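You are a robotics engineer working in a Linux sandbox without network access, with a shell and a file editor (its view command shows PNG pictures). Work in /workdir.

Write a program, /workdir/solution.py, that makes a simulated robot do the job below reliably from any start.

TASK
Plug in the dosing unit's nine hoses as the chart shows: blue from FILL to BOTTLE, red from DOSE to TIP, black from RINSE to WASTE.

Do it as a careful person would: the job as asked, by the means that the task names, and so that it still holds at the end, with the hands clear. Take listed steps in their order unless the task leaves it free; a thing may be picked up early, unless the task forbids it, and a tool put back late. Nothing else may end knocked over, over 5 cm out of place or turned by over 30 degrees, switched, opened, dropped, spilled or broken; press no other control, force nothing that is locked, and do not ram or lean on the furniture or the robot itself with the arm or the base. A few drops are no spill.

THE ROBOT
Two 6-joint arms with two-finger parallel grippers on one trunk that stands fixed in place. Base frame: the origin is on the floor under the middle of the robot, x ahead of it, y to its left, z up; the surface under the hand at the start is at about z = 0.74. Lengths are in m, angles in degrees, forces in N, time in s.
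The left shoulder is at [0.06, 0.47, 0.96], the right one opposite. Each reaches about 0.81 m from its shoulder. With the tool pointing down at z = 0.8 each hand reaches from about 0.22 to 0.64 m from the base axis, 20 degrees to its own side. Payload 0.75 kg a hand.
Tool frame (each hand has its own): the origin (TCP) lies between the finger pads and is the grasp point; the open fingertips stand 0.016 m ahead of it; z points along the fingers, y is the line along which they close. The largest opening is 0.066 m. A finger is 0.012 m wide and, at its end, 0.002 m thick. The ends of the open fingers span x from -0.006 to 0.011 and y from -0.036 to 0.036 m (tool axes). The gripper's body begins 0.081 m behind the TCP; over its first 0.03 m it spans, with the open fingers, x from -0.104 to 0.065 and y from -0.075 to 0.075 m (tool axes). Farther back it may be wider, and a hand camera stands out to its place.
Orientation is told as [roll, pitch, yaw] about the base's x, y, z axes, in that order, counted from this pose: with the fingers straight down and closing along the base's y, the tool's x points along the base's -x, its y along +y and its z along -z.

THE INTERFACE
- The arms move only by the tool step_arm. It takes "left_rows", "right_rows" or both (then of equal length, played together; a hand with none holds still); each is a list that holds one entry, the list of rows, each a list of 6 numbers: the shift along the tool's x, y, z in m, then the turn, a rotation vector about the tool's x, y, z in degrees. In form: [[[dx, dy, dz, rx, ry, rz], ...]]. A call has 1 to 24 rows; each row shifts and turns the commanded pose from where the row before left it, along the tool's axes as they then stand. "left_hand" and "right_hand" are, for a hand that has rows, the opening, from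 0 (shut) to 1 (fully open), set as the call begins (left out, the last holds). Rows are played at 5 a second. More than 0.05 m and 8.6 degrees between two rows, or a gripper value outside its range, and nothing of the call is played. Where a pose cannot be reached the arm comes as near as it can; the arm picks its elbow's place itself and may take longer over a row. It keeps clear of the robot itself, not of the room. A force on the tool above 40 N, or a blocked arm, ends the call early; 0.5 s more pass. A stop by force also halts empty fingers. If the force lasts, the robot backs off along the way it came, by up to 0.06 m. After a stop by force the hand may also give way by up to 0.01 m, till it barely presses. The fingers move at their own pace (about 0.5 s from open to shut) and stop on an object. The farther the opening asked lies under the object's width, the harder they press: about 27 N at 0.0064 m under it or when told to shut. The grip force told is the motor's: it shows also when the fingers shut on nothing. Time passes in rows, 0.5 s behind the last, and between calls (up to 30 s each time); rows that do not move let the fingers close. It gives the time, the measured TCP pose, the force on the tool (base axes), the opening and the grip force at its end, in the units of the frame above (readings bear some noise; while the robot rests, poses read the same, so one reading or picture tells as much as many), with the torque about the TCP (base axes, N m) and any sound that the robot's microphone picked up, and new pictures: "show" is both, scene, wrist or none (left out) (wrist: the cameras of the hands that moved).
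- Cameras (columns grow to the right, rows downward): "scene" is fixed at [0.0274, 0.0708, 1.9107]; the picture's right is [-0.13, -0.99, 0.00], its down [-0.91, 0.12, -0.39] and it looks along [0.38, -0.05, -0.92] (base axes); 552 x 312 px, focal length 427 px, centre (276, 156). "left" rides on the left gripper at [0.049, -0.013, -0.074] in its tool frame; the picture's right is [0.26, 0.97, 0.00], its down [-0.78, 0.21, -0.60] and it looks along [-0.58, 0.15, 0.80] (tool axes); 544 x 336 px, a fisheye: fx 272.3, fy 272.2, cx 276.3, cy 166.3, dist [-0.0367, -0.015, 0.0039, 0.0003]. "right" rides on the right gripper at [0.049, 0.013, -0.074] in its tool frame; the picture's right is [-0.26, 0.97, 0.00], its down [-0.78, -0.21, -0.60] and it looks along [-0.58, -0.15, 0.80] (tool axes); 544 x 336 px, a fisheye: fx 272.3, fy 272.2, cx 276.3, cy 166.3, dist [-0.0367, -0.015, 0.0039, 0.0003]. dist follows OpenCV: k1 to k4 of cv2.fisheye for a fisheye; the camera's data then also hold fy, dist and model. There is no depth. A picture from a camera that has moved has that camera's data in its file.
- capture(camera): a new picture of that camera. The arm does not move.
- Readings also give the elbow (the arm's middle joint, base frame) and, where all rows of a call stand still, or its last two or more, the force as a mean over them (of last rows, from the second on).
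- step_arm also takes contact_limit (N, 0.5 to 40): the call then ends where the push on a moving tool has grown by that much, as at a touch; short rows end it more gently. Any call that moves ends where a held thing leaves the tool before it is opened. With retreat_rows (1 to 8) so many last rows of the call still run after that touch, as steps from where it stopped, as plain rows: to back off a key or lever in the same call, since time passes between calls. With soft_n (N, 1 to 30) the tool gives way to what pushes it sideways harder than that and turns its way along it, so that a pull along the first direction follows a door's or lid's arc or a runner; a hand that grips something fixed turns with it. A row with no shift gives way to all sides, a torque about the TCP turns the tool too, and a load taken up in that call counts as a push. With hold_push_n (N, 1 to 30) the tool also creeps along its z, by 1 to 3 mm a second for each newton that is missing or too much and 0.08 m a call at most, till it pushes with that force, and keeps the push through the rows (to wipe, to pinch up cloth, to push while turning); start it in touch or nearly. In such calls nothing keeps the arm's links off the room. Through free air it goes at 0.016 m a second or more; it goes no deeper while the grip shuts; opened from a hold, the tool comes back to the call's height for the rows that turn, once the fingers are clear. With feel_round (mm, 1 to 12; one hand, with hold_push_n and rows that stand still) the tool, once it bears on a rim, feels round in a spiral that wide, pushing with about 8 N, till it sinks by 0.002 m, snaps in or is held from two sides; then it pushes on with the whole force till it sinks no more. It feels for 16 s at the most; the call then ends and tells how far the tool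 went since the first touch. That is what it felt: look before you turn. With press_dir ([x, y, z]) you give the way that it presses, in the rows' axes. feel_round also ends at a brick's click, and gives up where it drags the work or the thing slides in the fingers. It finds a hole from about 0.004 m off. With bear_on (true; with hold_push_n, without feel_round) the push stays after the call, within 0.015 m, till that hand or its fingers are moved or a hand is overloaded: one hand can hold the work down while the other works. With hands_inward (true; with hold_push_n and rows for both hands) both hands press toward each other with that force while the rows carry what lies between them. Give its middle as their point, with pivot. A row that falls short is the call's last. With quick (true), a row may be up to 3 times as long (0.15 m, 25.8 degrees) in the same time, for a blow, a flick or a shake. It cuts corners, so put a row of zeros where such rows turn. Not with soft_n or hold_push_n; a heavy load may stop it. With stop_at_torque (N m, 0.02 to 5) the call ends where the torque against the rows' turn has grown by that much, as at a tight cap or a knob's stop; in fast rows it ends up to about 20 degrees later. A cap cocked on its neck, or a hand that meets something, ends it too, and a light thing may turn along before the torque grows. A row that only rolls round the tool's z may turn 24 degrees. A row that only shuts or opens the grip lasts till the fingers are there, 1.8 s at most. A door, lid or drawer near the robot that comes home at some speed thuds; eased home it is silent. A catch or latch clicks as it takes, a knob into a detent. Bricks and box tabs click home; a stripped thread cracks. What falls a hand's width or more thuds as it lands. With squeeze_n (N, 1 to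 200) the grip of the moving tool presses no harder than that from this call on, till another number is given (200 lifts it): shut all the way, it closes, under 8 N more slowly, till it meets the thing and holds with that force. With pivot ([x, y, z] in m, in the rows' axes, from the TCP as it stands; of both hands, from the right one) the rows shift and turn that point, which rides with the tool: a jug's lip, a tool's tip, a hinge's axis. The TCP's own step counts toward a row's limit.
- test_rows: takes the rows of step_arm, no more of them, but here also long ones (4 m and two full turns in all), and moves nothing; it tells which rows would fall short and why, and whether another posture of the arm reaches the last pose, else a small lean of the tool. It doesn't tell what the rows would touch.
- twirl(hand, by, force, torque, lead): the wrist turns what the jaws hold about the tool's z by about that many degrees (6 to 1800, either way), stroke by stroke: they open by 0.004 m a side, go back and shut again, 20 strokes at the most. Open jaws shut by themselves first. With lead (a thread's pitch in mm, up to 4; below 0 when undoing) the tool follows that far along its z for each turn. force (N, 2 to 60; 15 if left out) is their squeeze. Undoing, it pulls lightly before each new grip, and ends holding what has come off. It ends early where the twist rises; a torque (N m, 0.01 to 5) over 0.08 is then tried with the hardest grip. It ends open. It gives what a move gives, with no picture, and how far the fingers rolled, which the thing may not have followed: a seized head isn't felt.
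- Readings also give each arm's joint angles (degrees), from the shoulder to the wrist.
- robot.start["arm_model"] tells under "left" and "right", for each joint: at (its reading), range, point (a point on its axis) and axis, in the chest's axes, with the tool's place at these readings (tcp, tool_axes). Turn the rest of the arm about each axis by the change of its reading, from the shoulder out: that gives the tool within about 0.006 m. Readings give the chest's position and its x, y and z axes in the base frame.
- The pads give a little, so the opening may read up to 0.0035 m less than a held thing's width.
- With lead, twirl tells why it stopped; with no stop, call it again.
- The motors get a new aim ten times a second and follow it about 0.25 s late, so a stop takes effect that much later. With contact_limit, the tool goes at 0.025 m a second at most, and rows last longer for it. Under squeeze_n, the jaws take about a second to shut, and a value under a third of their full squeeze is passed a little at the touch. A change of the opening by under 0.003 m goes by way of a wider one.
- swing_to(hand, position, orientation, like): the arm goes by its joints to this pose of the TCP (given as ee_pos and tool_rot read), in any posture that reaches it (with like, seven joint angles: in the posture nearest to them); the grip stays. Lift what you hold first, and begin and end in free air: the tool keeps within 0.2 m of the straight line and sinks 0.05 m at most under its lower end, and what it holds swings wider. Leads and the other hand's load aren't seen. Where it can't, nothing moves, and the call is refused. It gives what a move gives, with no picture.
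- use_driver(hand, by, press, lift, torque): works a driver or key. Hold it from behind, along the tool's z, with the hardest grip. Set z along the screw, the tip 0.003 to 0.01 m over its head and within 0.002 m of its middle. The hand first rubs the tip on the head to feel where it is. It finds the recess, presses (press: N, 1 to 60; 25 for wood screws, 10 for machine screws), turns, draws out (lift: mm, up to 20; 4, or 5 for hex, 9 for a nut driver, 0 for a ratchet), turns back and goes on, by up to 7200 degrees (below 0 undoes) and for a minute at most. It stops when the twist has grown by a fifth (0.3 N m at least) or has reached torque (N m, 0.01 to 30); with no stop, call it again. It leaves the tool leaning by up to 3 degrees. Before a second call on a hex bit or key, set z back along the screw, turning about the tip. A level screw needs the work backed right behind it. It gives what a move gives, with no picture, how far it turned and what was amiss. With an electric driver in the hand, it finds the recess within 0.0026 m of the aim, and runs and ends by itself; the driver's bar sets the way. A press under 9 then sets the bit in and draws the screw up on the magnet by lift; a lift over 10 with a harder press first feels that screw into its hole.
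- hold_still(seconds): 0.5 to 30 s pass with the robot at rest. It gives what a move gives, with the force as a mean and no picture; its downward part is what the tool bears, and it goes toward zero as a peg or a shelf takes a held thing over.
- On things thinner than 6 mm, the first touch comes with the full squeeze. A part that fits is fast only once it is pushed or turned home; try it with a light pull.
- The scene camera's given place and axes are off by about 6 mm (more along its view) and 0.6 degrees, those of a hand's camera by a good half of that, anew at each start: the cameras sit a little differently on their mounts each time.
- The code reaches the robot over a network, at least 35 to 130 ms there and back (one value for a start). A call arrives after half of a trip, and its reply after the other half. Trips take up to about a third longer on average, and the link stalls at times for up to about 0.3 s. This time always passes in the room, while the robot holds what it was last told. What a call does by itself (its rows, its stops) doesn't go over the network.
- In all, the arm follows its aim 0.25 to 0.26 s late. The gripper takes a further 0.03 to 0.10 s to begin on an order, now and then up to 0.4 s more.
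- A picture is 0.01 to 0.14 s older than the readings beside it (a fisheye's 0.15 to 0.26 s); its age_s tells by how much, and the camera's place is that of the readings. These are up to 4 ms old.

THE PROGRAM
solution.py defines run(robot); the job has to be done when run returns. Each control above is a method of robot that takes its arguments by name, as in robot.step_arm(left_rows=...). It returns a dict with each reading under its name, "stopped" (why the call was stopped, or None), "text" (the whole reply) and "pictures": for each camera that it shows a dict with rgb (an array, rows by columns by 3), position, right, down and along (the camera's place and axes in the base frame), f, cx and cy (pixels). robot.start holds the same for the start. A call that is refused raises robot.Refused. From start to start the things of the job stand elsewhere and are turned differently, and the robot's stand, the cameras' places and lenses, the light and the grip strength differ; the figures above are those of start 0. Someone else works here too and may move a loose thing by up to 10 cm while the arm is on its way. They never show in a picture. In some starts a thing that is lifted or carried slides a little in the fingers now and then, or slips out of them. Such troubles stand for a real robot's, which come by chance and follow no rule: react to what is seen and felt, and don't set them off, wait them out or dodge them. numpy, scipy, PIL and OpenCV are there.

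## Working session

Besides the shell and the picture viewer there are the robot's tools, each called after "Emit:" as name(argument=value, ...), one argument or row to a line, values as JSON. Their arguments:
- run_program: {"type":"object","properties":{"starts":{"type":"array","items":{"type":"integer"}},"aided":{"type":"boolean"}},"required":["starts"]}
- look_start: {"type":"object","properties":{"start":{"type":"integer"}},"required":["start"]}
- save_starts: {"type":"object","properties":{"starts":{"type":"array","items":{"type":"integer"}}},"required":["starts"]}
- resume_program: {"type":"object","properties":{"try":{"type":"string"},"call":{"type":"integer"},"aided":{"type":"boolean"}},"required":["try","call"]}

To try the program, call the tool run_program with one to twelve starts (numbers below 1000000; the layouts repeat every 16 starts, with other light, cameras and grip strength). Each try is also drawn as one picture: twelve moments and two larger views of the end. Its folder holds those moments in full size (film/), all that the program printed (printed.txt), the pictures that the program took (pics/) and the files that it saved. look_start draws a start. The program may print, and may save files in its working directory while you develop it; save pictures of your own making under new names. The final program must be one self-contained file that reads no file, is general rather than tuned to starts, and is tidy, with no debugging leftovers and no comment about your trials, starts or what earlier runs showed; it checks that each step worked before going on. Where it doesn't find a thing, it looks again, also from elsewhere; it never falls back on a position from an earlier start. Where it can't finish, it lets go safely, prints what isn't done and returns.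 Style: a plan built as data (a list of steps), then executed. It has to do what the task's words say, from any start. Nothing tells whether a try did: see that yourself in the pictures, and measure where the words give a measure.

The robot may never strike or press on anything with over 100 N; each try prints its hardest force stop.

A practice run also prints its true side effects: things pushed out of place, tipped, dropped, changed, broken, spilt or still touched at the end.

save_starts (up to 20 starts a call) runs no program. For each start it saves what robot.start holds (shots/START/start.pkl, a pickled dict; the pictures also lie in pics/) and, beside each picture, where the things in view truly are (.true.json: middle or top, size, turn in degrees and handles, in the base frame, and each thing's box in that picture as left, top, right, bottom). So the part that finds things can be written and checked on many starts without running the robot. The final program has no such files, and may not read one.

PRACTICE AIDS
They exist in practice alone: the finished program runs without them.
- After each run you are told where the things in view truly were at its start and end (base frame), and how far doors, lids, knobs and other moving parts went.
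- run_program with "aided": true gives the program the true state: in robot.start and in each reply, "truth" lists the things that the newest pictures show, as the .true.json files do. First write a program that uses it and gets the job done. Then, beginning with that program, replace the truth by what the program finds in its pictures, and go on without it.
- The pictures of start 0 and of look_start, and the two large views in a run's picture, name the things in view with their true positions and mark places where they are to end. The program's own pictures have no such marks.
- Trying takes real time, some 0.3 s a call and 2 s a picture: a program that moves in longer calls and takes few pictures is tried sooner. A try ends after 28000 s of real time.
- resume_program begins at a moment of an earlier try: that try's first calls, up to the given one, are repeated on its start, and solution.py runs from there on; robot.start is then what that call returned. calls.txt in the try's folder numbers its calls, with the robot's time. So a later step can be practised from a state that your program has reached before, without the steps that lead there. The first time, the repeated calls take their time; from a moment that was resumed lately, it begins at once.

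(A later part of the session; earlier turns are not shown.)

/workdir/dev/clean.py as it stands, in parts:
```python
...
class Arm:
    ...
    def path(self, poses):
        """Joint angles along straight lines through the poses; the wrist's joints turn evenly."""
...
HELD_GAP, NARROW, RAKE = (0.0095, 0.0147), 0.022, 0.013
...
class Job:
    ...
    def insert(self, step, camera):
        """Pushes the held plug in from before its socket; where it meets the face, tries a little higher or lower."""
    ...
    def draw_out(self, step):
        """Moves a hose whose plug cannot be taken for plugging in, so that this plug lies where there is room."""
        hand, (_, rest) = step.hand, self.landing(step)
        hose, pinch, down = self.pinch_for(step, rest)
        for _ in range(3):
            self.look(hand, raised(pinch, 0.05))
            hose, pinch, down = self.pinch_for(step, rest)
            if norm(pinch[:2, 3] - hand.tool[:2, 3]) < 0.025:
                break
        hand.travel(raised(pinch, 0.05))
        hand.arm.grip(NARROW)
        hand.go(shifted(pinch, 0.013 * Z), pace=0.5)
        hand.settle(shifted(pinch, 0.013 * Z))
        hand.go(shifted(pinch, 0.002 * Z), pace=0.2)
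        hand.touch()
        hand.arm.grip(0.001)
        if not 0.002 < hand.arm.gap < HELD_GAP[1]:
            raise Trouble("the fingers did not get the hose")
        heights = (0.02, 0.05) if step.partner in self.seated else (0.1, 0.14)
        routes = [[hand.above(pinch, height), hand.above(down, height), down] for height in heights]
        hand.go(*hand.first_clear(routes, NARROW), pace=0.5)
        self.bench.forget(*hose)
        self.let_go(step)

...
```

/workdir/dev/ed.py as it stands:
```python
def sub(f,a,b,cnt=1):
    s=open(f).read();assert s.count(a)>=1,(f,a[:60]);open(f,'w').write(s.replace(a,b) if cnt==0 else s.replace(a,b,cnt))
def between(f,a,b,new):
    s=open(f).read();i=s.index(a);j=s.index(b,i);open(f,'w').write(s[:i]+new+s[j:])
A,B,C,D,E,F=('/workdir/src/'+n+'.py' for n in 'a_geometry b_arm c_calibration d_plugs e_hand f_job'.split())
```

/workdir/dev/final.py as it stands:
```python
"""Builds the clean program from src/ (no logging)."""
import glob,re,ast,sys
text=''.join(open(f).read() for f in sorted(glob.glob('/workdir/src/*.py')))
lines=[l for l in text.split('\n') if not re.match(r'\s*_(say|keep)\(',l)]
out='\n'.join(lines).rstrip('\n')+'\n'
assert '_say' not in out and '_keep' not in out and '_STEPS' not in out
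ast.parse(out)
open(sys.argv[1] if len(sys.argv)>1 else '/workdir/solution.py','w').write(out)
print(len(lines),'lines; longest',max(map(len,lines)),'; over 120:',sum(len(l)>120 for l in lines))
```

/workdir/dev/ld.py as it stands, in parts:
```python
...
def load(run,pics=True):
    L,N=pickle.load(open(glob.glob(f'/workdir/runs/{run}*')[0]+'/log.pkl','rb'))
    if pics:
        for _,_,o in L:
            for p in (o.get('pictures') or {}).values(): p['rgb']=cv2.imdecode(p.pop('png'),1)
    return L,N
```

View /workdir/v/a.png

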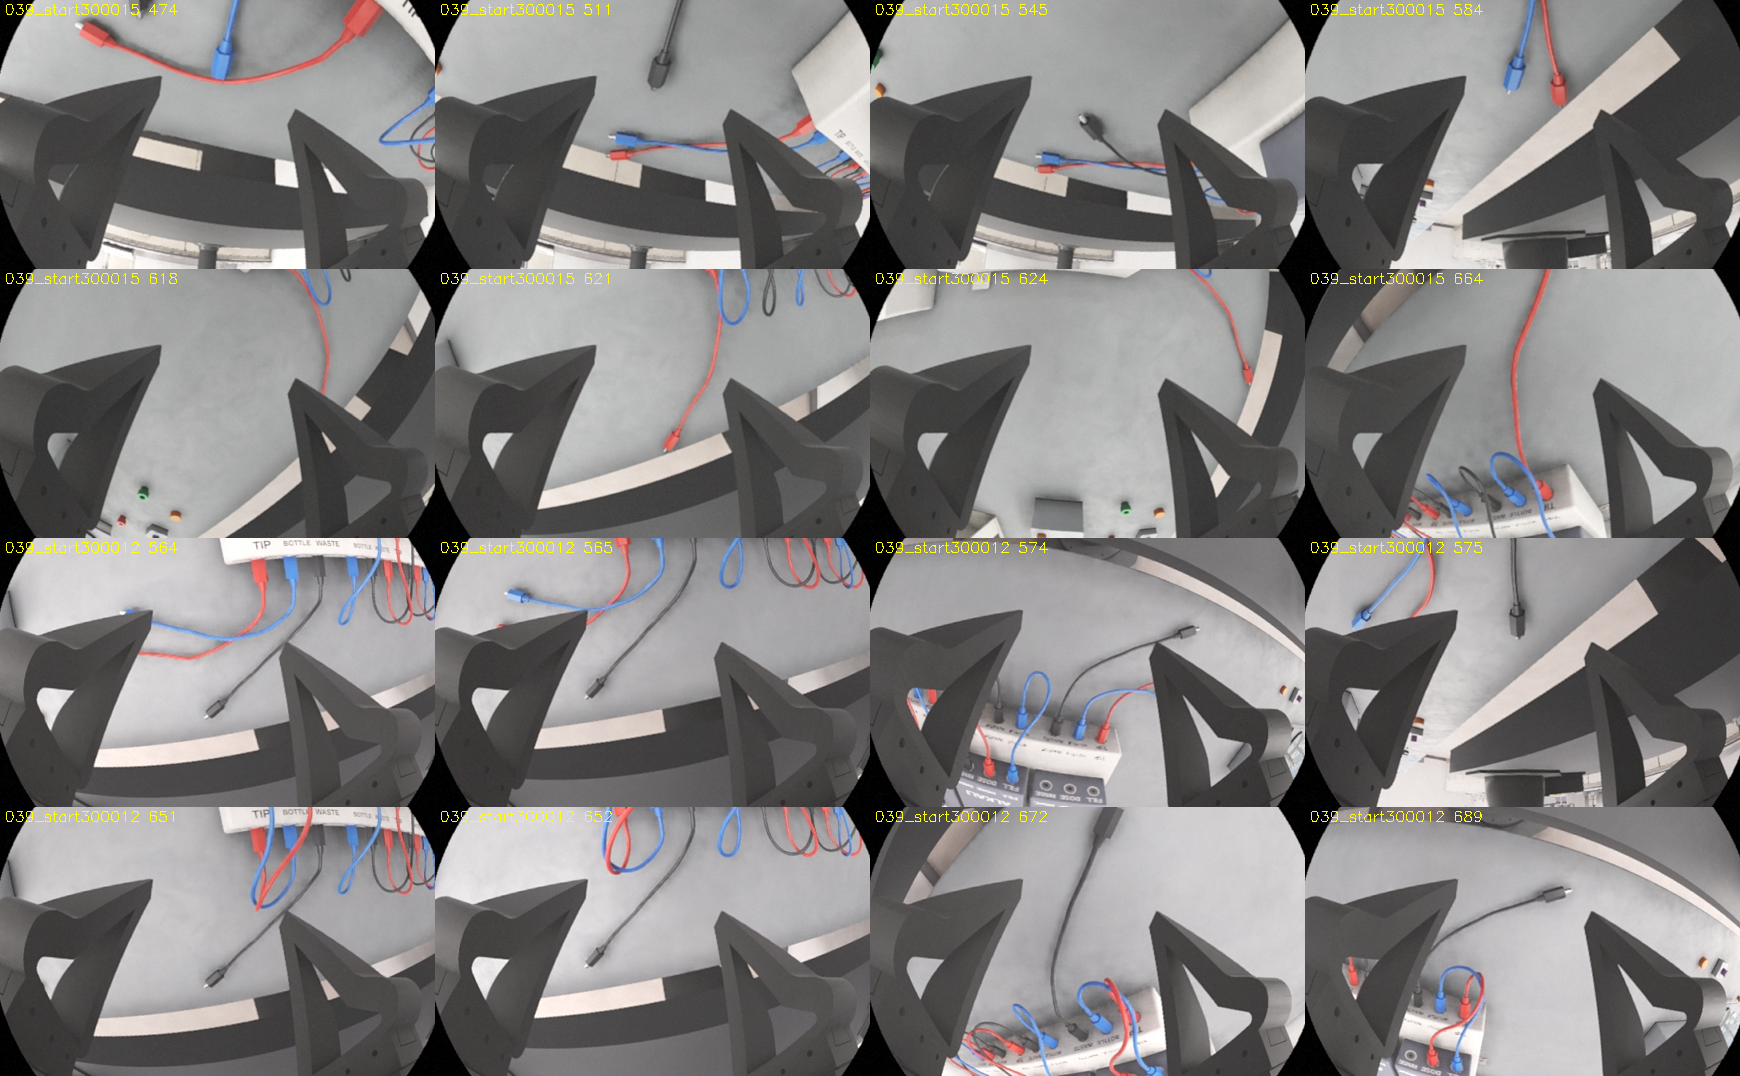

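```bash
cd /workdir && python3 - <<'E'
import pickle,glob
for f in sorted(glob.glob('/workdir/runs/0[1-3]*/log.pkl')):
    try: L,N=pickle.load(open(f,'rb'))
    except Exception as e: continue
    o=[]
    for c,(n,k,r) in enumerate(L):
        for s in ('left','right'):
            if isinstance(k,dict) and s+'_hand' in k and k[s+'_hand']<0.03 and r.get(s+'_finger_gap',1)<0.009: o.append((c,round(k[s+'_hand']*66,1),r[s+'_finger_gap']*1000,r[s+'_finger_force']))
        if r.get('stopped'): o.append((c,r['stopped'][:70]))
    if o: print(f.split('/')[3],o)
E
grep -n -A22 "^\[55[0-9] .*=====" runs/023_start38/dbg.txt | grep -vE "touch|steer" | cut -c1-170 | head -60; awk -F'[[ ]' '$2>=570 && $2<=600' runs/023_start38/dbg.txt | cut -c1-170 | head -40
```

```text
011_start2 [(35, 'stopped in row 1 (left hand): the force on the tool passed its limit a')]
011_start5 [(151, 0.0, 0.0, 25.6)]
014_start5 [(100, 'stopped in row 1 (left hand): the arm was blocked; the commanded pose '), (102, 'stopped in row 4 (left hand): the force on the tool passed its limit a')]
015_start1 [(374, 'stopped in row 12 (right hand): the arm was blocked (upper arm on some'), (380, 'stopped in row 4 (right hand): the arm was blocked (upper arm on somet'), (385, 'stopped (right hand): the arm was blocked (upper arm on something outs'), (386, 'stopped in row 5 (right hand): the arm was blocked (upper arm on somet'), (389, 'stopped in row 4 (right hand): the arm was blocked (upper arm on somet'), (393, 'stopped in row 2 (right hand): the arm was blocked (upper arm on somet'), (394, 'stopped in row 4 (right hand): the arm was blocked (upper arm on somet'), (397, 'stopped in row 3 (right hand): the arm was blocked (upper arm on somet')]
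015_start3 [(284, 'stopped in row 1 (right hand): the force on the tool passed its limit '), (341, 'stopped in row 1 (right hand): the force on the tool passed its limit '), (353, 'stopped in row 1 (right hand): the force on the tool passed its limit '), (449, 'stopped in row 1 (right hand): the force on the tool passed its limit '), (468, 'stopped in row 1 (right hand): the force on the tool passed its limit ')]
017_start10 [(132, 0.0, 3.1, 28.8)]
019_start24 [(340, 1.0, 2.6, 30.8)]
019_start25 [(99, 'stopped in row 1 (left hand): the arm was blocked; the commanded pose '), (102, 'stopped in row 6 (left hand): the force on the tool passed its limit a')]
019_start28 [(368, 'stopped in row 10 (right hand): the arm was blocked (hand on something'), (625, 'stopped in row 2 (left hand): the force on the tool passed its limit a')]
020_start0 [(84, 0.0, 0.0, 21.1), (141, 1.0, 3.1, 26.5), (263, 0.0, 0.0, 19.1), (312, 0.0, 0.0, 19.1), (471, 0.0, 0.0, 18.9), (508, 0.0, 0.0, 21.4), (552, 0.0, 0.0, 20.7), (756, 0.0, 0.0, 21.2), (801, 0.0, 0.0, 20.7), (851, 0.0, 0.0, 19.3)]
020_start1 [(72, 0.0, 0.0, 16.0), (188, 0.0, 0.0, 17.9), (234, 0.0, 0.0, 18.3), (392, 0.0, 0.0, 17.4), (440, 0.0, 0.0, 16.4), (493, 0.0, 0.0, 17.8), (649, 0.0, 0.0, 17.9), (698, 0.0, 0.0, 18.4), (751, 0.0, 0.0, 17.1)]
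021_start37 [(639, 1.0, 2.4, 33.0)]
021_start42 [(137, 0.0, 3.0, 30.8)]
021_start46 [(297, 1.0, 2.2, 22.7)]
022_start46 [(187, 1.0, 3.0, 23.3), (371, 'stopped in row 1 (right hand): the force on the tool passed its limit '), (623, 1.0, 0.0, 17.3)]
023_start38 [(577, 'stopped in row 1 (left hand): the force on the tool passed its limit a')]
023_start62 [(489, 'stopped in row 1 (left hand): the force on the tool passed its limit a'), (503, 'stopped in row 3 (left hand): the force on the tool passed its limit a')]
027_start30 [(557, 1.0, 4.6, 27.8), (593, 1.0, 2.9, 28.5)]
039_start141007 [(679, 1.0, 2.7, 21.0)]
039_start300012 [(684, 1.0, 2.0, 33.2)]
039_start300015 [(672, 1.0, 2.1, 32.8)]
507:[558 936.2] ===== blue hose into ACID FILL left
508-[558 936.2] hover [-137.7   283.25  -28.  ] 95.92 pitch 0.48 cost 1.68 gap 22.0
509-[560 944.6]   relocate [ 1.32 -0.04  0.  ] [-12.42   1.17   1.13] 0.43
514-[567 950.8]   down -0.37 [0.39 2.66 0.  ] [-0.4  0.4 -0.9]
515-[569 959.2]   held [-0.04  0.05  9.65] off [-0.41  0.05  2.78 -9.99  2.03  0.  ] scores 0.35 0.39 SLID 11.9
516-[570 964.6]   align 17 [0.25 0.28 0.21]
517-[570 964.6]   held [-0.26 -0.01  9.91] off [ 0.31 -0.05 -0.16  8.62 -0.44  0.04] scores 0.39 0.39  11.9
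518-[571 967.3]   align 29 [0.13 0.27 0.37]
519-[571 967.3]   held [-0.26  0.08  9.9 ] off [ 0.3   0.03 -0.15 13.33 -0.28  0.11] scores 0.36 0.36  11.9
525-[575 970.7]     push 0.0 [-1.73  0.21 -0.2 ] [ 0. -0.  0.] [-7.1  8.5  1. ] 11.9 0
526-[576 971.5]     push 1.5 [ 0.1   0.35 -0.48] [-0.02 -0.02  0.19] [-8.1  6.6  2.1] 11.9 0
527-[577 972.5]     push stopped the left arm stopped: stopped in row 1 (left hand): the force on the tool passed its limit at 104 N (the readings are from after the stop
528-[579 976.3]   align None [0.13 0.27 0.37]
529-[579 976.3]   held [-2.48  0.11  8.28] off [  1.76   0.07   2.18  13.4  -22.4    2.3 ] scores 0.03 0.34 SLID 11.9
[570 964.6]   align 17 [0.25 0.28 0.21]
[570 964.6]   held [-0.26 -0.01  9.91] off [ 0.31 -0.05 -0.16  8.62 -0.44  0.04] scores 0.39 0.39  11.9
[571 967.3]   align 29 [0.13 0.27 0.37]
[571 967.3]   held [-0.26  0.08  9.9 ] off [ 0.3   0.03 -0.15 13.33 -0.28  0.11] scores 0.36 0.36  11.9
[571 967.3]     steer [-14.58  -4.9   -0.63]
[572 968.3]     steer [-5.63  4.66 -1.11]
[572 968.3]     steer [-5.63  4.66 -1.11]
[573 969.1]     steer [-3.25  2.05  0.82]
[574 969.9]     steer [-2.44  0.92  0.49]
[575 970.7]     push 0.0 [-1.73  0.21 -0.2 ] [ 0. -0.  0.] [-7.1  8.5  1. ] 11.9 0
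[576 971.5]     push 1.5 [ 0.1   0.35 -0.48] [-0.02 -0.02  0.19] [-8.1  6.6  2.1] 11.9 0
[577 972.5]     push stopped the left arm stopped: stopped in row 1 (left hand): the force on the tool passed its limit at 104 N (the readings are from after the stop); t
[579 976.3]   align None [0.13 0.27 0.37]
[579 976.3]   held [-2.48  0.11  8.28] off [  1.76   0.07   2.18  13.4  -22.4    2.3 ] scores 0.03 0.34 SLID 11.9
[580 979.5]   align None [0.13 0.27 0.37]
[580 979.5]   held [-2.6  -0.22  8.4 ] off [ 0.12 -0.32 -0.13 11.09 -0.16  0.17] scores 0.35 0.38  12.3
[580 979.5]     steer [-3.53  0.88 16.81]
[580 979.5]     steer [-3.53  0.88 16.81]
[580 979.5]     steer [-3.53  0.88 16.81]
[580 979.5]     steer [-3.53  0.88 16.81]
[581 980.5]     steer [-1.71 -0.08 10.34]
[582 983.1]   align 32 [ 0.13 -0.32  0.7 ]
[582 983.1]   held [-2.24  0.03  8.31] off [ -0.24  -0.08  -0.03 -13.75  -1.12   0.05] scores 0.3 0.36  12.9
[583 985.6]   align 32 [ 0.63 -0.19  0.98]
[583 985.6]   held [-2.65  0.    8.48] off [  0.17  -0.11  -0.2  -11.69   0.08   0.05] scores 0.34 0.35  12.9
[583 985.6]     steer [-12.49  -1.8   -0.95]
[584 986.6]     steer [-9.68 -0.37  0.26]
[585 987.4]     steer [-5.84 -0.15  1.13]
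[586 988.1]     steer [-4.95  0.51 -1.22]
[587 988.9]     steer [-3.24 -0.77 -0.68]
[588 989.7]     push 0.0 [-5.76  2.82 -6.42] [-0.94  1.08 -0.48] [-17.2  13.9   0.1] 12.3 0
[589 990.6]     push 1.5 [-7.83 -0.88 -6.51] [-0.55  1.1  -0.09] [-1.7 -1.4  2.3] 2.1 0
[591 993.9]   align None [ 0.63 -0.19  0.98]
[591 993.9] TROUBLE the left hand does not hold a plug
[597 1001.7] search
[598 1008.0] search
```

```bash
cd /workdir && python3 - <<'E'
import sys;sys.path.insert(0,'dev')
from ed import *
sub(F,'if not 0.002 < hand.arm.gap < HELD_GAP[1]:','if not 0.001 < hand.arm.gap < HELD_GAP[1]:')
E
python3 dev/names.py; python3 dev/final.py; cp solution.py dev/clean.py; rm -rf dev/src_v10; cp -r src dev/src_v10; md5sum solution.py; grep -nE "_say|_keep|open\(|pickle|import " solution.py; diff <(cat dev/src_v8/*.py) <(cat src/*.py)
```

```text
undefined {} {}
unused ['_STEPS']
1832 lines; longest 120 ; over 120: 0
6f0619a29608dd741ea3a89b51f894a2  solution.py
7:from contextlib import suppress
8:from dataclasses import dataclass
9:from itertools import groupby, permutations, product
11:import cv2
12:import numpy as np
13:from scipy import ndimage
14:from scipy.optimize import least_squares
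15:from scipy.spatial.transform import Rotation
20a21,23
> TINTS = {"blue": np.float32([-0.008, 0, 0.008]), "red": np.float32([0.01, -0.005, -0.005])}
> # Up to this brightness a tint grows with the light; beyond it the camera saturates.
> BRIGHT = 150
161,163c164,165
<             if name in ("red", "blue"):
<                 own = 0 if name == "red" else 2
<                 self.picture[name] = (rgb[..., own] - (rgb[..., 1] + rgb[..., 2 - own]) / 2) / 100
---
>             if name in TINTS:
>                 self.picture[name] = balanced(rgb) @ TINTS[name]
184a187,194
> def balanced(rgb):
>     """A picture without its colour cast, as most of what is in view is grey. Burnt-out parts stay white."""
>     pixels = rgb[::4, ::4].reshape(-1, 3)
>     pixels = pixels[(pixels.min(1) > 15) & (pixels.max(1) < 250)]
>     cast = np.median(pixels / pixels.mean(1, keepdims=True), 0)
>     return np.minimum(rgb / cast, 255 / cast.max())
> 
> 
817c827
<             fresh[colour] = (tint - np.median(tint[shown])) * gain / np.exp(usual) * shown
---
>             fresh[colour] = (tint - np.median(tint[shown])) * gain / min(np.exp(usual), BRIGHT) * shown
1495c1505
<             first, second = (camera.at(hand.arm.mount).sample(other, around) > 0.35 for camera in cameras)
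---
>             first, second = (camera.at(hand.arm.mount).sample(other, around) > 0.3 for camera in cameras)
1738c1748
<         if not 0.002 < hand.arm.gap < HELD_GAP[1]:
---
>         if not 0.001 < hand.arm.gap < HELD_GAP[1]:
```

Emit:
run_program(
  starts=[410001,420004,430005,440008,450009,460013,470000,480011,490014,500015,510012,520002],
)

```text
start 410001: the program ran to its end; ended at 1910 s after 808 calls; force stops 0; side effects: none; picture: runs/040_start410001/film.png
truly, at the start (base frame, m): blue hose middle [0.352, 0.137, 0.743]; blue hose plug middle [0.233, 0.118, 0.746], turned 174.0 degrees; blue hose plug middle [0.471, 0.155, 0.746], turned -152.0 degrees; blue hose middle [0.495, -0.36, 0.743]; blue hose plug middle [0.378, -0.334, 0.746], turned 153.0 degrees; blue hose plug middle [0.613, -0.386, 0.746], turned -173.0 degrees; blue hose middle [0.49, 0.367, 0.743]; blue hose plug middle [0.371, 0.35, 0.746], turned 173.0 degrees; blue hose plug middle [0.609, 0.382, 0.746], turned -153.0 degrees; red hose middle [0.437, -0.487, 0.743]; red hose plug middle [0.317, -0.489, 0.746], turned 174.0 degrees; red hose plug middle [0.558, -0.485, 0.746], turned -168.0 degrees; red hose middle [0.367, 0.28, 0.743]; red hose plug middle [0.247, 0.288, 0.746], turned 170.0 degrees; red hose plug middle [0.487, 0.273, 0.746], turned -173.0 degrees; red hose middle [0.405, -0.303, 0.743]
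truly, at the end (base frame, m): blue hose middle [0.38, 0.071, 0.8]; blue hose plug middle [0.468, 0.075, 0.831], turned 93.0 degrees; blue hose plug middle [0.413, 0.041, 0.776], turned 81.0 degrees; blue hose middle [0.382, -0.197, 0.803]; blue hose plug middle [0.413, -0.225, 0.775], turned -137.0 degrees; blue hose plug middle [0.468, -0.157, 0.832], turned 90.0 degrees; blue hose middle [0.384, -0.027, 0.794]; blue hose plug middle [0.413, -0.041, 0.775], turned 101.0 degrees; blue hose plug middle [0.468, -0.041, 0.832], turned -90.0 degrees; red hose middle [0.382, -0.207, 0.801]; red hose plug middle [0.468, -0.191, 0.831], turned -94.0 degrees; red hose plug middle [0.413, -0.191, 0.776], turned -7.0 degrees; red hose middle [0.374, 0.102, 0.787]; red hose plug middle [0.413, 0.075, 0.776], turned 95.0 degrees; red hose plug middle [0.388, 0.183, 0.751], turned 100.0 degrees; red hose middle [0.381, -0.104, 0.803]
red hose into ACID DOSE: no red plug lies where it can be taken
red hose into ACID DOSE: no red plug lies where it can be taken
red hose into ACID DOSE: no red hose lies where it can be taken
red hose into ACID DOSE: no red plug lies where it can be taken
red hose into ACID DOSE: no red plug lies where it can be taken
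red hose into ACID DOSE: no red hose lies where it can be taken
red hose into ACID DOSE: no red plug lies where it can be taken
red hose into ACID DOSE: no red plug lies where it can be taken
red hose into ACID DOSE: no red hose lies where it can be taken
red hose into ACID DOSE: no red plug lies where it can be taken
red hose into ACID DOSE: no red plug lies where it can be taken
red hose into ACID DOSE: no red hose lies where it can be taken
Not done: red hose into ACID DOSE

start 420004: the program ran to its end; ended at 1054 s after 664 calls; force stops 0; side effects: none; picture: runs/040_start420004/film.png
truly, at the start (base frame, m): blue hose middle [0.465, 0.165, 0.743]; blue hose plug middle [0.345, 0.158, 0.746], turned 169.0 degrees; blue hose plug middle [0.585, 0.172, 0.746], turned -157.0 degrees; blue hose middle [0.402, -0.352, 0.743]; blue hose plug middle [0.281, -0.352, 0.746], turned 166.0 degrees; blue hose plug middle [0.522, -0.351, 0.746], turned -161.0 degrees; blue hose middle [0.443, 0.356, 0.743]; blue hose plug middle [0.326, 0.327, 0.746], turned 180.0 degrees; blue hose plug middle [0.559, 0.386, 0.746], turned -147.0 degrees; red hose middle [0.475, -0.486, 0.745]; red hose plug middle [0.359, -0.458, 0.746], turned 179.0 degrees; red hose plug middle [0.584, -0.535, 0.746], turned 149.0 degrees; red hose middle [0.432, 0.259, 0.743]; red hose plug middle [0.313, 0.24, 0.746], turned -177.0 degrees; red hose plug middle [0.55, 0.278, 0.746], turned -160.0 degrees; red hose middle [0.52, -0.33, 0.743]
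truly, at the end (base frame, m): blue hose middle [0.38, 0.071, 0.796]; blue hose plug middle [0.468, 0.075, 0.832], turned 90.0 degrees; blue hose plug middle [0.413, 0.041, 0.776], turned 88.0 degrees; blue hose middle [0.381, -0.195, 0.804]; blue hose plug middle [0.413, -0.225, 0.775], turned 93.0 degrees; blue hose plug middle [0.468, -0.157, 0.832], turned 90.0 degrees; blue hose middle [0.381, -0.029, 0.796]; blue hose plug middle [0.413, -0.041, 0.775], turned 104.0 degrees; blue hose plug middle [0.468, -0.041, 0.832], turned -86.0 degrees; red hose middle [0.383, -0.106, 0.802]; red hose plug middle [0.468, -0.075, 0.831], turned -93.0 degrees; red hose plug middle [0.413, -0.109, 0.775], turned 23.0 degrees; red hose middle [0.384, 0.074, 0.803]; red hose plug middle [0.468, 0.041, 0.831], turned 91.0 degrees; red hose plug middle [0.413, 0.075, 0.775], turned 87.0 degrees; red hose middle [0.382, -0.208, 0.806]
All nine hoses are plugged in.

start 430005: the program ran to its end; ended at 1063 s after 661 calls; force stops 0; side effects: none; picture: runs/040_start430005/film.png
truly, at the start (base frame, m): blue hose middle [0.44, 0.135, 0.743]; blue hose plug middle [0.325, 0.099, 0.746], turned -177.0 degrees; blue hose plug middle [0.555, 0.17, 0.746], turned -144.0 degrees; blue hose middle [0.474, -0.392, 0.743]; blue hose plug middle [0.364, -0.345, 0.746], turned -174.0 degrees; blue hose plug middle [0.582, -0.445, 0.746], turned -136.0 degrees; blue hose middle [0.425, 0.352, 0.743]; blue hose plug middle [0.307, 0.328, 0.746], turned 177.0 degrees; blue hose plug middle [0.543, 0.375, 0.746], turned -150.0 degrees; red hose middle [0.491, -0.545, 0.743]; red hose plug middle [0.376, -0.509, 0.746], turned 156.0 degrees; red hose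 plug middle [0.605, -0.582, 0.746], turned 173.0 degrees; red hose middle [0.479, 0.271, 0.743]; red hose plug middle [0.36, 0.252, 0.746], turned -177.0 degrees; red hose plug middle [0.598, 0.29, 0.746], turned -160.0 degrees; red hose middle [0.446, -0.266, 0.743]
truly, at the end (base frame, m): blue hose middle [0.381, -0.029, 0.795]; blue hose plug middle [0.413, -0.041, 0.776], turned 101.0 degrees; blue hose plug middle [0.468, -0.041, 0.832], turned -87.0 degrees; blue hose middle [0.383, -0.199, 0.807]; blue hose plug middle [0.468, -0.157, 0.832], turned -91.0 degrees; blue hose plug middle [0.413, -0.225, 0.776], turned -19.0 degrees; blue hose middle [0.38, 0.071, 0.796]; blue hose plug middle [0.413, 0.041, 0.776], turned 155.0 degrees; blue hose plug middle [0.468, 0.075, 0.831], turned -87.0 degrees; red hose middle [0.38, -0.2, 0.797]; red hose plug middle [0.413, -0.191, 0.777], turned -85.0 degrees; red hose plug middle [0.468, -0.191, 0.832], turned -12.0 degrees; red hose middle [0.383, 0.071, 0.801]; red hose plug middle [0.468, 0.041, 0.832], turned 92.0 degrees; red hose plug middle [0.413, 0.075, 0.775], turned -68.0 degrees; red hose middle [0.381, -0.104, 0.805]
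All nine hoses are plugged in.

start 440008: the program ran to its end; ended at 1029 s after 652 calls; force stops 0; side effects: none; picture: runs/040_start440008/film.png
truly, at the start (base frame, m): blue hose middle [0.486, 0.142, 0.743]; blue hose plug middle [0.371, 0.107, 0.746], turned -177.0 degrees; blue hose plug middle [0.601, 0.178, 0.746], turned -144.0 degrees; blue hose middle [0.467, -0.274, 0.743]; blue hose plug middle [0.351, -0.244, 0.746], turned 151.0 degrees; blue hose plug middle [0.583, -0.305, 0.746], turned -176.0 degrees; blue hose middle [0.496, 0.334, 0.743]; blue hose plug middle [0.376, 0.344, 0.746], turned 161.0 degrees; blue hose plug middle [0.616, 0.324, 0.746], turned -166.0 degrees; red hose middle [0.49, -0.406, 0.745]; red hose plug middle [0.381, -0.359, 0.747], turned 149.0 degrees; red hose plug middle [0.608, -0.424, 0.746], turned 108.0 degrees; red hose middle [0.423, 0.278, 0.743]; red hose plug middle [0.303, 0.275, 0.746], turned 175.0 degrees; red hose plug middle [0.543, 0.281, 0.746], turned -168.0 degrees; red hose middle [0.496, -0.342, 0.743]
truly, at the end (base frame, m): blue hose middle [0.38, 0.07, 0.796]; blue hose plug middle [0.468, 0.075, 0.831], turned 91.0 degrees; blue hose plug middle [0.413, 0.041, 0.776], turned 89.0 degrees; blue hose middle [0.382, -0.197, 0.803]; blue hose plug middle [0.413, -0.225, 0.775], turned 139.0 degrees; blue hose plug middle [0.468, -0.157, 0.832], turned 88.0 degrees; blue hose middle [0.382, -0.029, 0.794]; blue hose plug middle [0.468, -0.041, 0.831], turned 96.0 degrees; blue hose plug middle [0.413, -0.041, 0.776], turned -83.0 degrees; red hose middle [0.382, -0.207, 0.801]; red hose plug middle [0.468, -0.191, 0.831], turned -94.0 degrees; red hose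 plug middle [0.413, -0.191, 0.776], turned 38.0 degrees; red hose middle [0.383, 0.071, 0.805]; red hose plug middle [0.413, 0.075, 0.776], turned 121.0 degrees; red hose plug middle [0.468, 0.041, 0.832], turned -92.0 degrees; red hose middle [0.381, -0.104, 0.803]
All nine hoses are plugged in.

start 450009: the program ran to its end; ended at 1053 s after 632 calls; force stops 0; side effects: none; picture: runs/040_start450009/film.png
truly, at the start (base frame, m): blue hose middle [0.43, 0.101, 0.743]; blue hose plug middle [0.311, 0.081, 0.746], turned 175.0 degrees; blue hose plug middle [0.548, 0.121, 0.746], turned -151.0 degrees; blue hose middle [0.389, -0.411, 0.743]; blue hose plug middle [0.269, -0.417, 0.746], turned 168.0 degrees; blue hose plug middle [0.509, -0.405, 0.746], turned -158.0 degrees; blue hose middle [0.411, 0.28, 0.743]; blue hose plug middle [0.293, 0.307, 0.746], turned 152.0 degrees; blue hose plug middle [0.528, 0.253, 0.746], turned -174.0 degrees; red hose middle [0.406, -0.529, 0.743]; red hose plug middle [0.286, -0.531, 0.746], turned -179.0 degrees; red hose plug middle [0.526, -0.526, 0.746], turned -178.0 degrees; red hose middle [0.511, 0.102, 0.743]; red hose plug middle [0.393, 0.078, 0.746], turned -175.0 degrees; red hose plug middle [0.629, 0.126, 0.746], turned -158.0 degrees; red hose middle [0.406, -0.334, 0.743]
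truly, at the end (base frame, m): blue hose middle [0.38, -0.08, 0.797]; blue hose plug middle [0.413, -0.091, 0.775], turned 97.0 degrees; blue hose plug middle [0.468, -0.091, 0.831], turned 64.0 degrees; blue hose middle [0.387, -0.252, 0.814]; blue hose plug middle [0.468, -0.207, 0.831], turned -93.0 degrees; blue hose plug middle [0.413, -0.275, 0.776], turned -88.0 degrees; blue hose middle [0.38, 0.02, 0.795]; blue hose plug middle [0.413, -0.009, 0.775], turned 146.0 degrees; blue hose plug middle [0.468, 0.025, 0.831], turned -65.0 degrees; red hose middle [0.384, -0.156, 0.8]; red hose plug middle [0.468, -0.125, 0.831], turned -94.0 degrees; red hose plug middle [0.413, -0.159, 0.776], turned -80.0 degrees; red hose middle [0.383, 0.022, 0.803]; red hose plug middle [0.413, 0.025, 0.776], turned 92.0 degrees; red hose plug middle [0.468, -0.009, 0.831], turned -61.0 degrees; red hose middle [0.381, -0.253, 0.793]
All nine hoses are plugged in.

start 460013: the program ran to its end; ended at 1063 s after 655 calls; force stops 0; side effects: none; picture: runs/040_start460013/film.png
truly, at the start (base frame, m): blue hose middle [0.353, 0.16, 0.743]; blue hose plug middle [0.234, 0.172, 0.746], turned 160.0 degrees; blue hose plug middle [0.473, 0.148, 0.746], turned -166.0 degrees; blue hose middle [0.482, -0.306, 0.743]; blue hose plug middle [0.367, -0.271, 0.746], turned 149.0 degrees; blue hose plug middle [0.597, -0.341, 0.746], turned -178.0 degrees; blue hose middle [0.41, 0.337, 0.743]; blue hose plug middle [0.294, 0.365, 0.746], turned 152.0 degrees; blue hose plug middle [0.527, 0.308, 0.746], turned -175.0 degrees; red hose middle [0.448, -0.535, 0.743]; red hose plug middle [0.34, -0.482, 0.746], turned 147.0 degrees; red hose plug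 middle [0.556, -0.588, 0.746], turned 165.0 degrees; red hose middle [0.385, 0.292, 0.743]; red hose plug middle [0.267, 0.317, 0.746], turned 162.0 degrees; red hose plug middle [0.502, 0.268, 0.746], turned 179.0 degrees; red hose middle [0.41, -0.32, 0.743]
truly, at the end (base frame, m): blue hose middle [0.383, -0.028, 0.794]; blue hose plug middle [0.413, -0.041, 0.776], turned 96.0 degrees; blue hose plug middle [0.468, -0.041, 0.831], turned -88.0 degrees; blue hose middle [0.382, -0.197, 0.801]; blue hose plug middle [0.468, -0.157, 0.832], turned -89.0 degrees; blue hose plug middle [0.413, -0.225, 0.776], turned -36.0 degrees; blue hose middle [0.38, 0.071, 0.796]; blue hose plug middle [0.413, 0.041, 0.775], turned -95.0 degrees; blue hose plug middle [0.468, 0.075, 0.831], turned -88.0 degrees; red hose middle [0.381, -0.203, 0.801]; red hose plug middle [0.413, -0.191, 0.775], turned 161.0 degrees; red hose plug middle [0.468, -0.191, 0.832], turned 90.0 degrees; red hose middle [0.382, 0.071, 0.801]; red hose plug middle [0.468, 0.041, 0.831], turned 164.0 degrees; red hose plug middle [0.413, 0.075, 0.775], turned -86.0 degrees; red hose middle [0.384, -0.107, 0.802]
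All nine hoses are plugged in.

start 470000: the program ran to its end; ended at 1013 s after 631 calls; force stops 0; side effects: none; picture: runs/040_start470000/film.png
truly, at the start (base frame, m): blue hose middle [0.473, 0.152, 0.743]; blue hose plug middle [0.358, 0.118, 0.746], turned -178.0 degrees; blue hose plug middle [0.588, 0.186, 0.746], turned -144.0 degrees; blue hose middle [0.475, -0.378, 0.743]; blue hose plug middle [0.358, -0.349, 0.746], turned 132.0 degrees; blue hose plug middle [0.589, -0.415, 0.746], turned 164.0 degrees; blue hose middle [0.488, 0.309, 0.744]; blue hose plug middle [0.37, 0.285, 0.746], turned -137.0 degrees; blue hose plug middle [0.607, 0.322, 0.746], turned 175.0 degrees; red hose middle [0.355, -0.51, 0.743]; red hose plug middle [0.236, -0.531, 0.746], turned -177.0 degrees; red hose plug middle [0.473, -0.49, 0.746], turned -159.0 degrees; red hose middle [0.493, 0.313, 0.743]; red hose plug middle [0.396, 0.384, 0.746], turned 147.0 degrees; red hose plug middle [0.587, 0.239, 0.746], turned 164.0 degrees; red hose middle [0.457, -0.31, 0.743]
truly, at the end (base frame, m): blue hose middle [0.382, -0.029, 0.795]; blue hose plug middle [0.413, -0.041, 0.776], turned 107.0 degrees; blue hose plug middle [0.468, -0.041, 0.832], turned -89.0 degrees; blue hose middle [0.381, -0.196, 0.804]; blue hose plug middle [0.413, -0.225, 0.776], turned 158.0 degrees; blue hose plug middle [0.468, -0.157, 0.831], turned 87.0 degrees; blue hose middle [0.38, 0.07, 0.796]; blue hose plug middle [0.468, 0.075, 0.832], turned 92.0 degrees; blue hose plug middle [0.413, 0.041, 0.776], turned 85.0 degrees; red hose middle [0.381, -0.207, 0.804]; red hose plug middle [0.468, -0.191, 0.831], turned -141.0 degrees; red hose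 plug middle [0.413, -0.191, 0.775], turned 30.0 degrees; red hose middle [0.383, 0.072, 0.803]; red hose plug middle [0.468, 0.041, 0.832], turned 90.0 degrees; red hose plug middle [0.413, 0.075, 0.775], turned 53.0 degrees; red hose middle [0.381, -0.104, 0.802]
All nine hoses are plugged in.

start 480011: the program ran to its end; ended at 1049 s after 650 calls; force stops 0; side effects: none; picture: runs/040_start480011/film.png
truly, at the start (base frame, m): blue hose middle [0.465, 0.13, 0.743]; blue hose plug middle [0.353, 0.085, 0.746], turned -173.0 degrees; blue hose plug middle [0.576, 0.175, 0.746], turned -139.0 degrees; blue hose middle [0.383, -0.327, 0.745]; blue hose plug middle [0.264, -0.34, 0.746], turned -127.0 degrees; blue hose plug middle [0.496, -0.29, 0.747], turned -154.0 degrees; blue hose middle [0.502, 0.343, 0.743]; blue hose plug middle [0.382, 0.335, 0.746], turned 169.0 degrees; blue hose plug middle [0.622, 0.351, 0.746], turned -157.0 degrees; red hose middle [0.461, -0.486, 0.744]; red hose plug middle [0.341, -0.487, 0.747], turned -179.0 degrees; red hose plug middle [0.581, -0.485, 0.746], turned 72.0 degrees; red hose middle [0.351, 0.273, 0.743]; red hose plug middle [0.231, 0.287, 0.746], turned 167.0 degrees; red hose plug middle [0.47, 0.26, 0.746], turned -176.0 degrees; red hose middle [0.476, -0.308, 0.743]
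truly, at the end (base frame, m): blue hose middle [0.381, -0.03, 0.795]; blue hose plug middle [0.413, -0.041, 0.775], turned 101.0 degrees; blue hose plug middle [0.468, -0.041, 0.831], turned -82.0 degrees; blue hose middle [0.381, -0.195, 0.804]; blue hose plug middle [0.413, -0.225, 0.776], turned -144.0 degrees; blue hose plug middle [0.468, -0.157, 0.832], turned 89.0 degrees; blue hose middle [0.38, 0.07, 0.796]; blue hose plug middle [0.413, 0.041, 0.776], turned -143.0 degrees; blue hose plug middle [0.468, 0.075, 0.831], turned -48.0 degrees; red hose middle [0.381, -0.104, 0.805]; red hose plug middle [0.468, -0.075, 0.831], turned -106.0 degrees; red hose plug middle [0.413, -0.109, 0.776], turned 9.0 degrees; red hose middle [0.386, 0.076, 0.807]; red hose plug middle [0.413, 0.075, 0.776], turned 94.0 degrees; red hose plug middle [0.468, 0.041, 0.832], turned -89.0 degrees; red hose middle [0.382, -0.207, 0.804]
All nine hoses are plugged in.

start 490014: the program ran to its end; ended at 1181 s after 684 calls; force stops 0; side effects: none; picture: runs/040_start490014/film.png
truly, at the start (base frame, m): blue hose middle [0.539, 0.157, 0.743]; blue hose plug middle [0.419, 0.144, 0.746], turned 151.0 degrees; blue hose plug middle [0.659, 0.163, 0.746], turned -129.0 degrees; blue hose middle [0.506, -0.424, 0.743]; blue hose plug middle [0.395, -0.379, 0.746], turned 130.0 degrees; blue hose plug middle [0.618, -0.469, 0.746], turned 163.0 degrees; blue hose middle [0.481, 0.349, 0.743]; blue hose plug middle [0.361, 0.348, 0.746], turned 166.0 degrees; blue hose plug middle [0.601, 0.35, 0.746], turned -160.0 degrees; red hose middle [0.515, -0.541, 0.743]; red hose plug middle [0.396, -0.526, 0.746], turned 167.0 degrees; red hose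 plug middle [0.635, -0.556, 0.746], turned -176.0 degrees; red hose middle [0.461, 0.237, 0.743]; red hose plug middle [0.341, 0.238, 0.746], turned 173.0 degrees; red hose plug middle [0.581, 0.234, 0.746], turned -170.0 degrees; red hose middle [0.393, -0.263, 0.743]
truly, at the end (base frame, m): blue hose middle [0.382, 0.069, 0.791]; blue hose plug middle [0.413, 0.041, 0.775], turned 91.0 degrees; blue hose plug middle [0.468, 0.075, 0.831], turned 16.0 degrees; blue hose middle [0.384, -0.201, 0.806]; blue hose plug middle [0.468, -0.157, 0.831], turned -94.0 degrees; blue hose plug middle [0.413, -0.225, 0.776], turned 32.0 degrees; blue hose middle [0.383, -0.028, 0.792]; blue hose plug middle [0.413, -0.041, 0.776], turned 98.0 degrees; blue hose plug middle [0.468, -0.041, 0.831], turned -87.0 degrees; red hose middle [0.381, -0.203, 0.794]; red hose plug middle [0.413, -0.191, 0.776], turned -113.0 degrees; red hose plug middle [0.468, -0.191, 0.831], turned 87.0 degrees; red hose middle [0.384, 0.072, 0.8]; red hose plug middle [0.468, 0.041, 0.832], turned 93.0 degrees; red hose plug middle [0.413, 0.075, 0.775], turned -5.0 degrees; red hose middle [0.384, -0.107, 0.8]
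blue hose into ACID BOTTLE: no blue plug lies where it can be taken
blue hose into ACID BOTTLE: no blue plug lies where it can be taken
All nine hoses are plugged in.

start 500015: the program ran to its end; ended at 1268 s after 704 calls; force stops 0; side effects: none; picture: runs/040_start500015/film.png
truly, at the start (base frame, m): blue hose middle [0.435, 0.127, 0.745]; blue hose plug middle [0.315, 0.126, 0.746], turned 85.0 degrees; blue hose middle [0.509, -0.316, 0.743]; blue hose plug middle [0.41, -0.249, 0.746], turned -142.0 degrees; blue hose plug middle [0.613, -0.377, 0.746], turned 151.0 degrees; blue hose middle [0.368, 0.305, 0.743]; blue hose plug middle [0.248, 0.305, 0.746], turned 165.0 degrees; blue hose plug middle [0.488, 0.304, 0.746], turned -161.0 degrees; red hose middle [0.526, -0.53, 0.743]; red hose plug middle [0.416, -0.58, 0.746], turned -142.0 degrees; red hose plug middle [0.634, -0.478, 0.746], turned -123.0 degrees; red hose middle [0.51, 0.138, 0.743]; red hose plug middle [0.396, 0.102, 0.746], turned -100.0 degrees; red hose plug middle [0.619, 0.187, 0.746], turned -144.0 degrees; red hose middle [0.417, -0.294, 0.744]; red hose plug middle [0.299, -0.279, 0.746], turned 36.0 degrees
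truly, at the end (base frame, m): blue hose middle [0.38, 0.07, 0.796]; blue hose plug middle [0.413, 0.041, 0.776], turned -100.0 degrees; blue hose plug middle [0.468, 0.075, 0.832], turned -89.0 degrees; blue hose middle [0.381, -0.196, 0.805]; blue hose plug middle [0.468, -0.157, 0.832], turned -91.0 degrees; blue hose plug middle [0.413, -0.225, 0.775], turned -58.0 degrees; blue hose middle [0.381, -0.03, 0.797]; blue hose plug middle [0.468, -0.041, 0.832], turned 90.0 degrees; blue hose plug middle [0.413, -0.041, 0.776], turned -88.0 degrees; red hose middle [0.381, -0.205, 0.803]; red hose plug middle [0.468, -0.191, 0.832], turned -138.0 degrees; red hose plug middle [0.413, -0.191, 0.776], turned 83.0 degrees; red hose middle [0.384, 0.073, 0.806]; red hose plug middle [0.468, 0.041, 0.831], turned 91.0 degrees; red hose plug middle [0.413, 0.075, 0.776], turned 90.0 degrees; red hose middle [0.381, -0.104, 0.804]
red hose into ACID DOSE: no red plug lies where it can be taken
red hose into ACID DOSE: no red plug lies where it can be taken
All nine hoses are plugged in.

start 510012: the program ran to its end; ended at 2252 s after 1000 calls; force stops 0; side effects: none; picture: runs/040_start510012/film.png
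truly, at the start (base frame, m): blue hose middle [0.51, 0.188, 0.744]; blue hose plug middle [0.399, 0.141, 0.747], turned -156.0 degrees; blue hose plug middle [0.623, 0.231, 0.746], turned -71.0 degrees; blue hose middle [0.47, -0.384, 0.743]; blue hose plug middle [0.351, -0.367, 0.746], turned 157.0 degrees; blue hose plug middle [0.589, -0.402, 0.746], turned -169.0 degrees; blue hose middle [0.494, 0.275, 0.743]; blue hose plug middle [0.374, 0.271, 0.746], turned 145.0 degrees; blue hose plug middle [0.614, 0.279, 0.746], turned -153.0 degrees; red hose middle [0.381, -0.509, 0.743]; red hose plug middle [0.261, -0.513, 0.746], turned 176.0 degrees; red hose plug middle [0.501, -0.505, 0.746], turned -167.0 degrees; red hose middle [0.426, 0.264, 0.744]; red hose plug middle [0.306, 0.252, 0.746], turned -90.0 degrees; red hose plug middle [0.546, 0.275, 0.75], turned 87.0 degrees; red hose middle [0.415, -0.264, 0.743]
truly, at the end (base frame, m): blue hose middle [0.381, 0.073, 0.796]; blue hose plug middle [0.468, 0.075, 0.831], turned -178.0 degrees; blue hose plug middle [0.413, 0.041, 0.776], turned -28.0 degrees; blue hose middle [0.381, -0.198, 0.804]; blue hose plug middle [0.413, -0.225, 0.776], turned -99.0 degrees; blue hose plug middle [0.468, -0.157, 0.831], turned 73.0 degrees; blue hose middle [0.381, -0.03, 0.795]; blue hose plug middle [0.468, -0.041, 0.832], turned 96.0 degrees; blue hose plug middle [0.413, -0.041, 0.775], turned -73.0 degrees; red hose middle [0.38, -0.099, 0.803]; red hose plug middle [0.468, -0.075, 0.832], turned -89.0 degrees; red hose plug middle [0.413, -0.109, 0.776], turned -66.0 degrees; red hose middle [0.373, 0.091, 0.789]; red hose plug middle [0.428, 0.139, 0.753], turned -71.0 degrees; red hose plug middle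 [0.413, 0.075, 0.776], turned 7.0 degrees; red hose middle [0.382, -0.207, 0.804]
black hose into ALKALI RINSE: the plug sits too askew in the fingers
black hose into ACID RINSE: no black plug lies where it can be taken
red hose into ACID DOSE: no red plug lies where it can be taken
black hose into ACID RINSE: no black plug lies where it can be taken
red hose into ACID DOSE: no red plug lies where it can be taken
red hose into ACID DOSE: no red hose lies where it can be taken
red hose into ACID DOSE: no red plug lies where it can be taken
red hose into ACID DOSE: no red plug lies where it can be taken
red hose into ACID DOSE: no red hose lies where it can be taken
red hose into ACID DOSE: no red plug lies where it can be taken
red hose into ACID DOSE: no red plug lies where it can be taken
red hose into ACID DOSE: no red hose lies where it can be taken
red hose into ACID DOSE: no red plug lies where it can be taken
red hose into ACID DOSE: no red plug lies where it can be taken
red hose into ACID DOSE: no red hose lies where it can be taken
Not done: red hose into ACID DOSE

start 520002: the program ran to its end; ended at 1078 s after 655 calls; force stops 0; side effects: none; picture: runs/040_start520002/film.png
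truly, at the start (base frame, m): blue hose middle [0.376, 0.152, 0.743]; blue hose plug middle [0.255, 0.158, 0.746], turned 162.0 degrees; blue hose plug middle [0.496, 0.145, 0.746], turned -164.0 degrees; blue hose middle [0.456, -0.309, 0.743]; blue hose plug middle [0.34, -0.279, 0.746], turned 151.0 degrees; blue hose plug middle [0.573, -0.339, 0.746], turned -175.0 degrees; blue hose middle [0.451, 0.316, 0.743]; blue hose plug middle [0.332, 0.296, 0.746], turned 6.0 degrees; blue hose plug middle [0.569, 0.334, 0.746], turned -57.0 degrees; red hose middle [0.481, -0.544, 0.743]; red hose plug middle [0.364, -0.516, 0.746], turned 160.0 degrees; red hose middle [0.476, 0.212, 0.746]; red hose plug middle [0.387, 0.291, 0.747], turned 55.0 degrees; red hose plug middle [0.583, 0.161, 0.746], turned -156.0 degrees; red hose middle [0.47, -0.355, 0.743]; red hose plug middle [0.352, -0.331, 0.746], turned 162.0 degrees
truly, at the end (base frame, m): blue hose middle [0.381, 0.07, 0.795]; blue hose plug middle [0.413, 0.041, 0.775], turned 139.0 degrees; blue hose plug middle [0.468, 0.075, 0.832], turned -90.0 degrees; blue hose middle [0.384, -0.2, 0.806]; blue hose plug middle [0.413, -0.225, 0.775], turned 172.0 degrees; blue hose plug middle [0.468, -0.157, 0.832], turned 90.0 degrees; blue hose middle [0.384, -0.027, 0.795]; blue hose plug middle [0.413, -0.041, 0.776], turned -93.0 degrees; blue hose plug middle [0.468, -0.041, 0.832], turned -90.0 degrees; red hose middle [0.381, -0.203, 0.796]; red hose plug middle [0.413, -0.191, 0.776], turned 89.0 degrees; red hose plug middle [0.468, -0.191, 0.832], turned 89.0 degrees; red hose middle [0.386, 0.076, 0.803]; red hose plug middle [0.468, 0.041, 0.831], turned 94.0 degrees; red hose plug middle [0.413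, 0.075, 0.776], turned 59.0 degrees; red hose middle [0.381, -0.104, 0.802]
All nine hoses are plugged in.
```

```bash
cd /workdir; for r in 410001 510012; do ls runs/040_start$r/pics/*.png | sed 's/.*\///; s/.png//' | sort -n | awk -F_ '$1>470' | tr '\n' ' '; echo; done; sed -n 1,5p runs/040_start410001/calls.txt | cut -c1-250; ls runs/040_start410001 runs/040_start410001/film
```

```text
477_left 478_left 487_left 491_left 492_left 514_left 515_left 525_left 529_left 530_left 551_left 552_left 559_left 563_left 564_left 584_left 587_left 589_left 596_left 597_left 598_left 617_left 618_left 619_left 629_left 637_left 638_left 639_left 658_left 659_left 663_left 666_left 669_left 670_left 672_left 673_left 675_left 676_left 677_left 678_left 679_left 680_left 681_left 682_left 683_left 684_left 687_left 691_left 694_left 695_left 697_left 698_left 699_left 700_left 701_left 702_left 704_left 705_left 706_left 707_left 708_left 709_left 710_left 712_right 714_left 717_left 721_left 724_left 725_left 727_left 728_left 729_left 730_left 731_left 732_left 733_left 734_left 736_left 737_left 738_left 739_left 742_left 745_left 748_left 749_left 752_left 753_left 754_left 755_left 756_left 757_left 758_left 759_left 760_left 761_left 762_left 763_left 764_left 766_right 768_left 772_left 775_left 778_left 779_left 781_left 782_left 783_left 784_left 785_left 786_left 787_left 789_left 790_left 791_left 792_left 793_left 796_left 799_left 802_left 803_left 805_left 806_left 808_left 809_left 810_left 811_left 812_left 813_left 814_left 815_left 816_left 817_left 818_left 820_right 822_left 825_left 829_left 832_left 833_left 835_left 836_left 837_left 838_left 839_left 840_left 841_left 842_left 843_left 844_left 845_left 846_left 850_left 853_left 856_left 857_left 859_left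 860_left 861_left 862_left 863_left 864_left 865_left 866_left 867_left 868_left 869_left 870_left 871_left 874_right 
473_right 474_right 482_right 485_right 486_right 507_right 508_right 509_right 517_right 518_right 520_right 541_right 542_right 550_right 551_right 553_right 573_right 574_right 583_right 584_right 585_right 607_left 608_left 622_left 627_left 628_left 648_left 649_left 664_left 668_left 669_left 690_left 692_left 699_left 702_left 703_left 721_left 724_left 725_left 728_left 731_left 732_left 734_left 735_left 736_left 738_left 739_left 740_left 741_left 742_left 743_left 744_left 745_left 746_left 747_left 751_left 757_left 758_left 760_left 781_left 782_left 785_left 788_left 792_left 793_left 795_left 796_left 797_left 798_left 799_left 800_left 801_left 802_left 803_left 804_left 805_left 808_left 809_left 812_left 815_left 816_left 818_left 819_left 820_left 821_left 822_left 824_left 825_left 826_left 827_left 828_left 829_left 830_left 846_left 847_left 848_left 860_left 861_left 862_left 882_left 885_left 888_left 892_left 893_left 895_left 896_left 897_left 898_left 899_left 900_left 901_left 902_left 903_left 904_left 905_left 906_left 907_left 909_right 911_left 915_left 918_left 921_left 922_left 924_left 925_left 926_left 927_left 928_left 929_left 930_left 931_left 933_left 934_left 935_left 936_left 939_left 942_left 945_left 946_left 948_left 949_left 950_left 951_left 953_left 954_left 955_left 956_left 957_left 958_left 959_left 960_left 961_left 963_right 965_left 968_left 971_left 975_left 976_left 978_left 979_left 980_left 981_left 982_left 983_left 984_left 985_left 986_left 987_left 988_left 989_left 992_left 995_left 999_left 1000_left 1002_left 1003_left 1004_left 1005_left 1006_left 1007_left 1008_left 1009_left 1010_left 1011_left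 1012_left 1013_left 1014_left 1016_right 1018_left 1021_left 1025_left 1028_left 1029_left 1031_left 1032_left 1033_left 1034_left 1035_left 1036_left 1037_left 1038_left 1039_left 1040_left 1041_left 1042_left 1045_left 1049_left 1052_left 1053_left 1055_left 1056_left 1057_left 1058_left 1059_left 1060_left 1061_left 1062_left 1063_left 1064_left 1065_left 1066_left 1067_left 1069_right 
1 1.0 s swing_to
2 2.2 s swing_to
3 6.8 s step_arm
4 9.7 s step_arm
5 12.9 s step_arm
runs/040_start410001:
calls.txt
film
film.png
pics
printed.txt
solution.py

runs/040_start410001/film:
00_0s.png
01_54s.png
02_113s.png
03_179s.png
04_286s.png
05_447s.png
06_690s.png
07_853s.png
08_1062s.png
09_1317s.png
10_1625s.png
11_1910s.png
```

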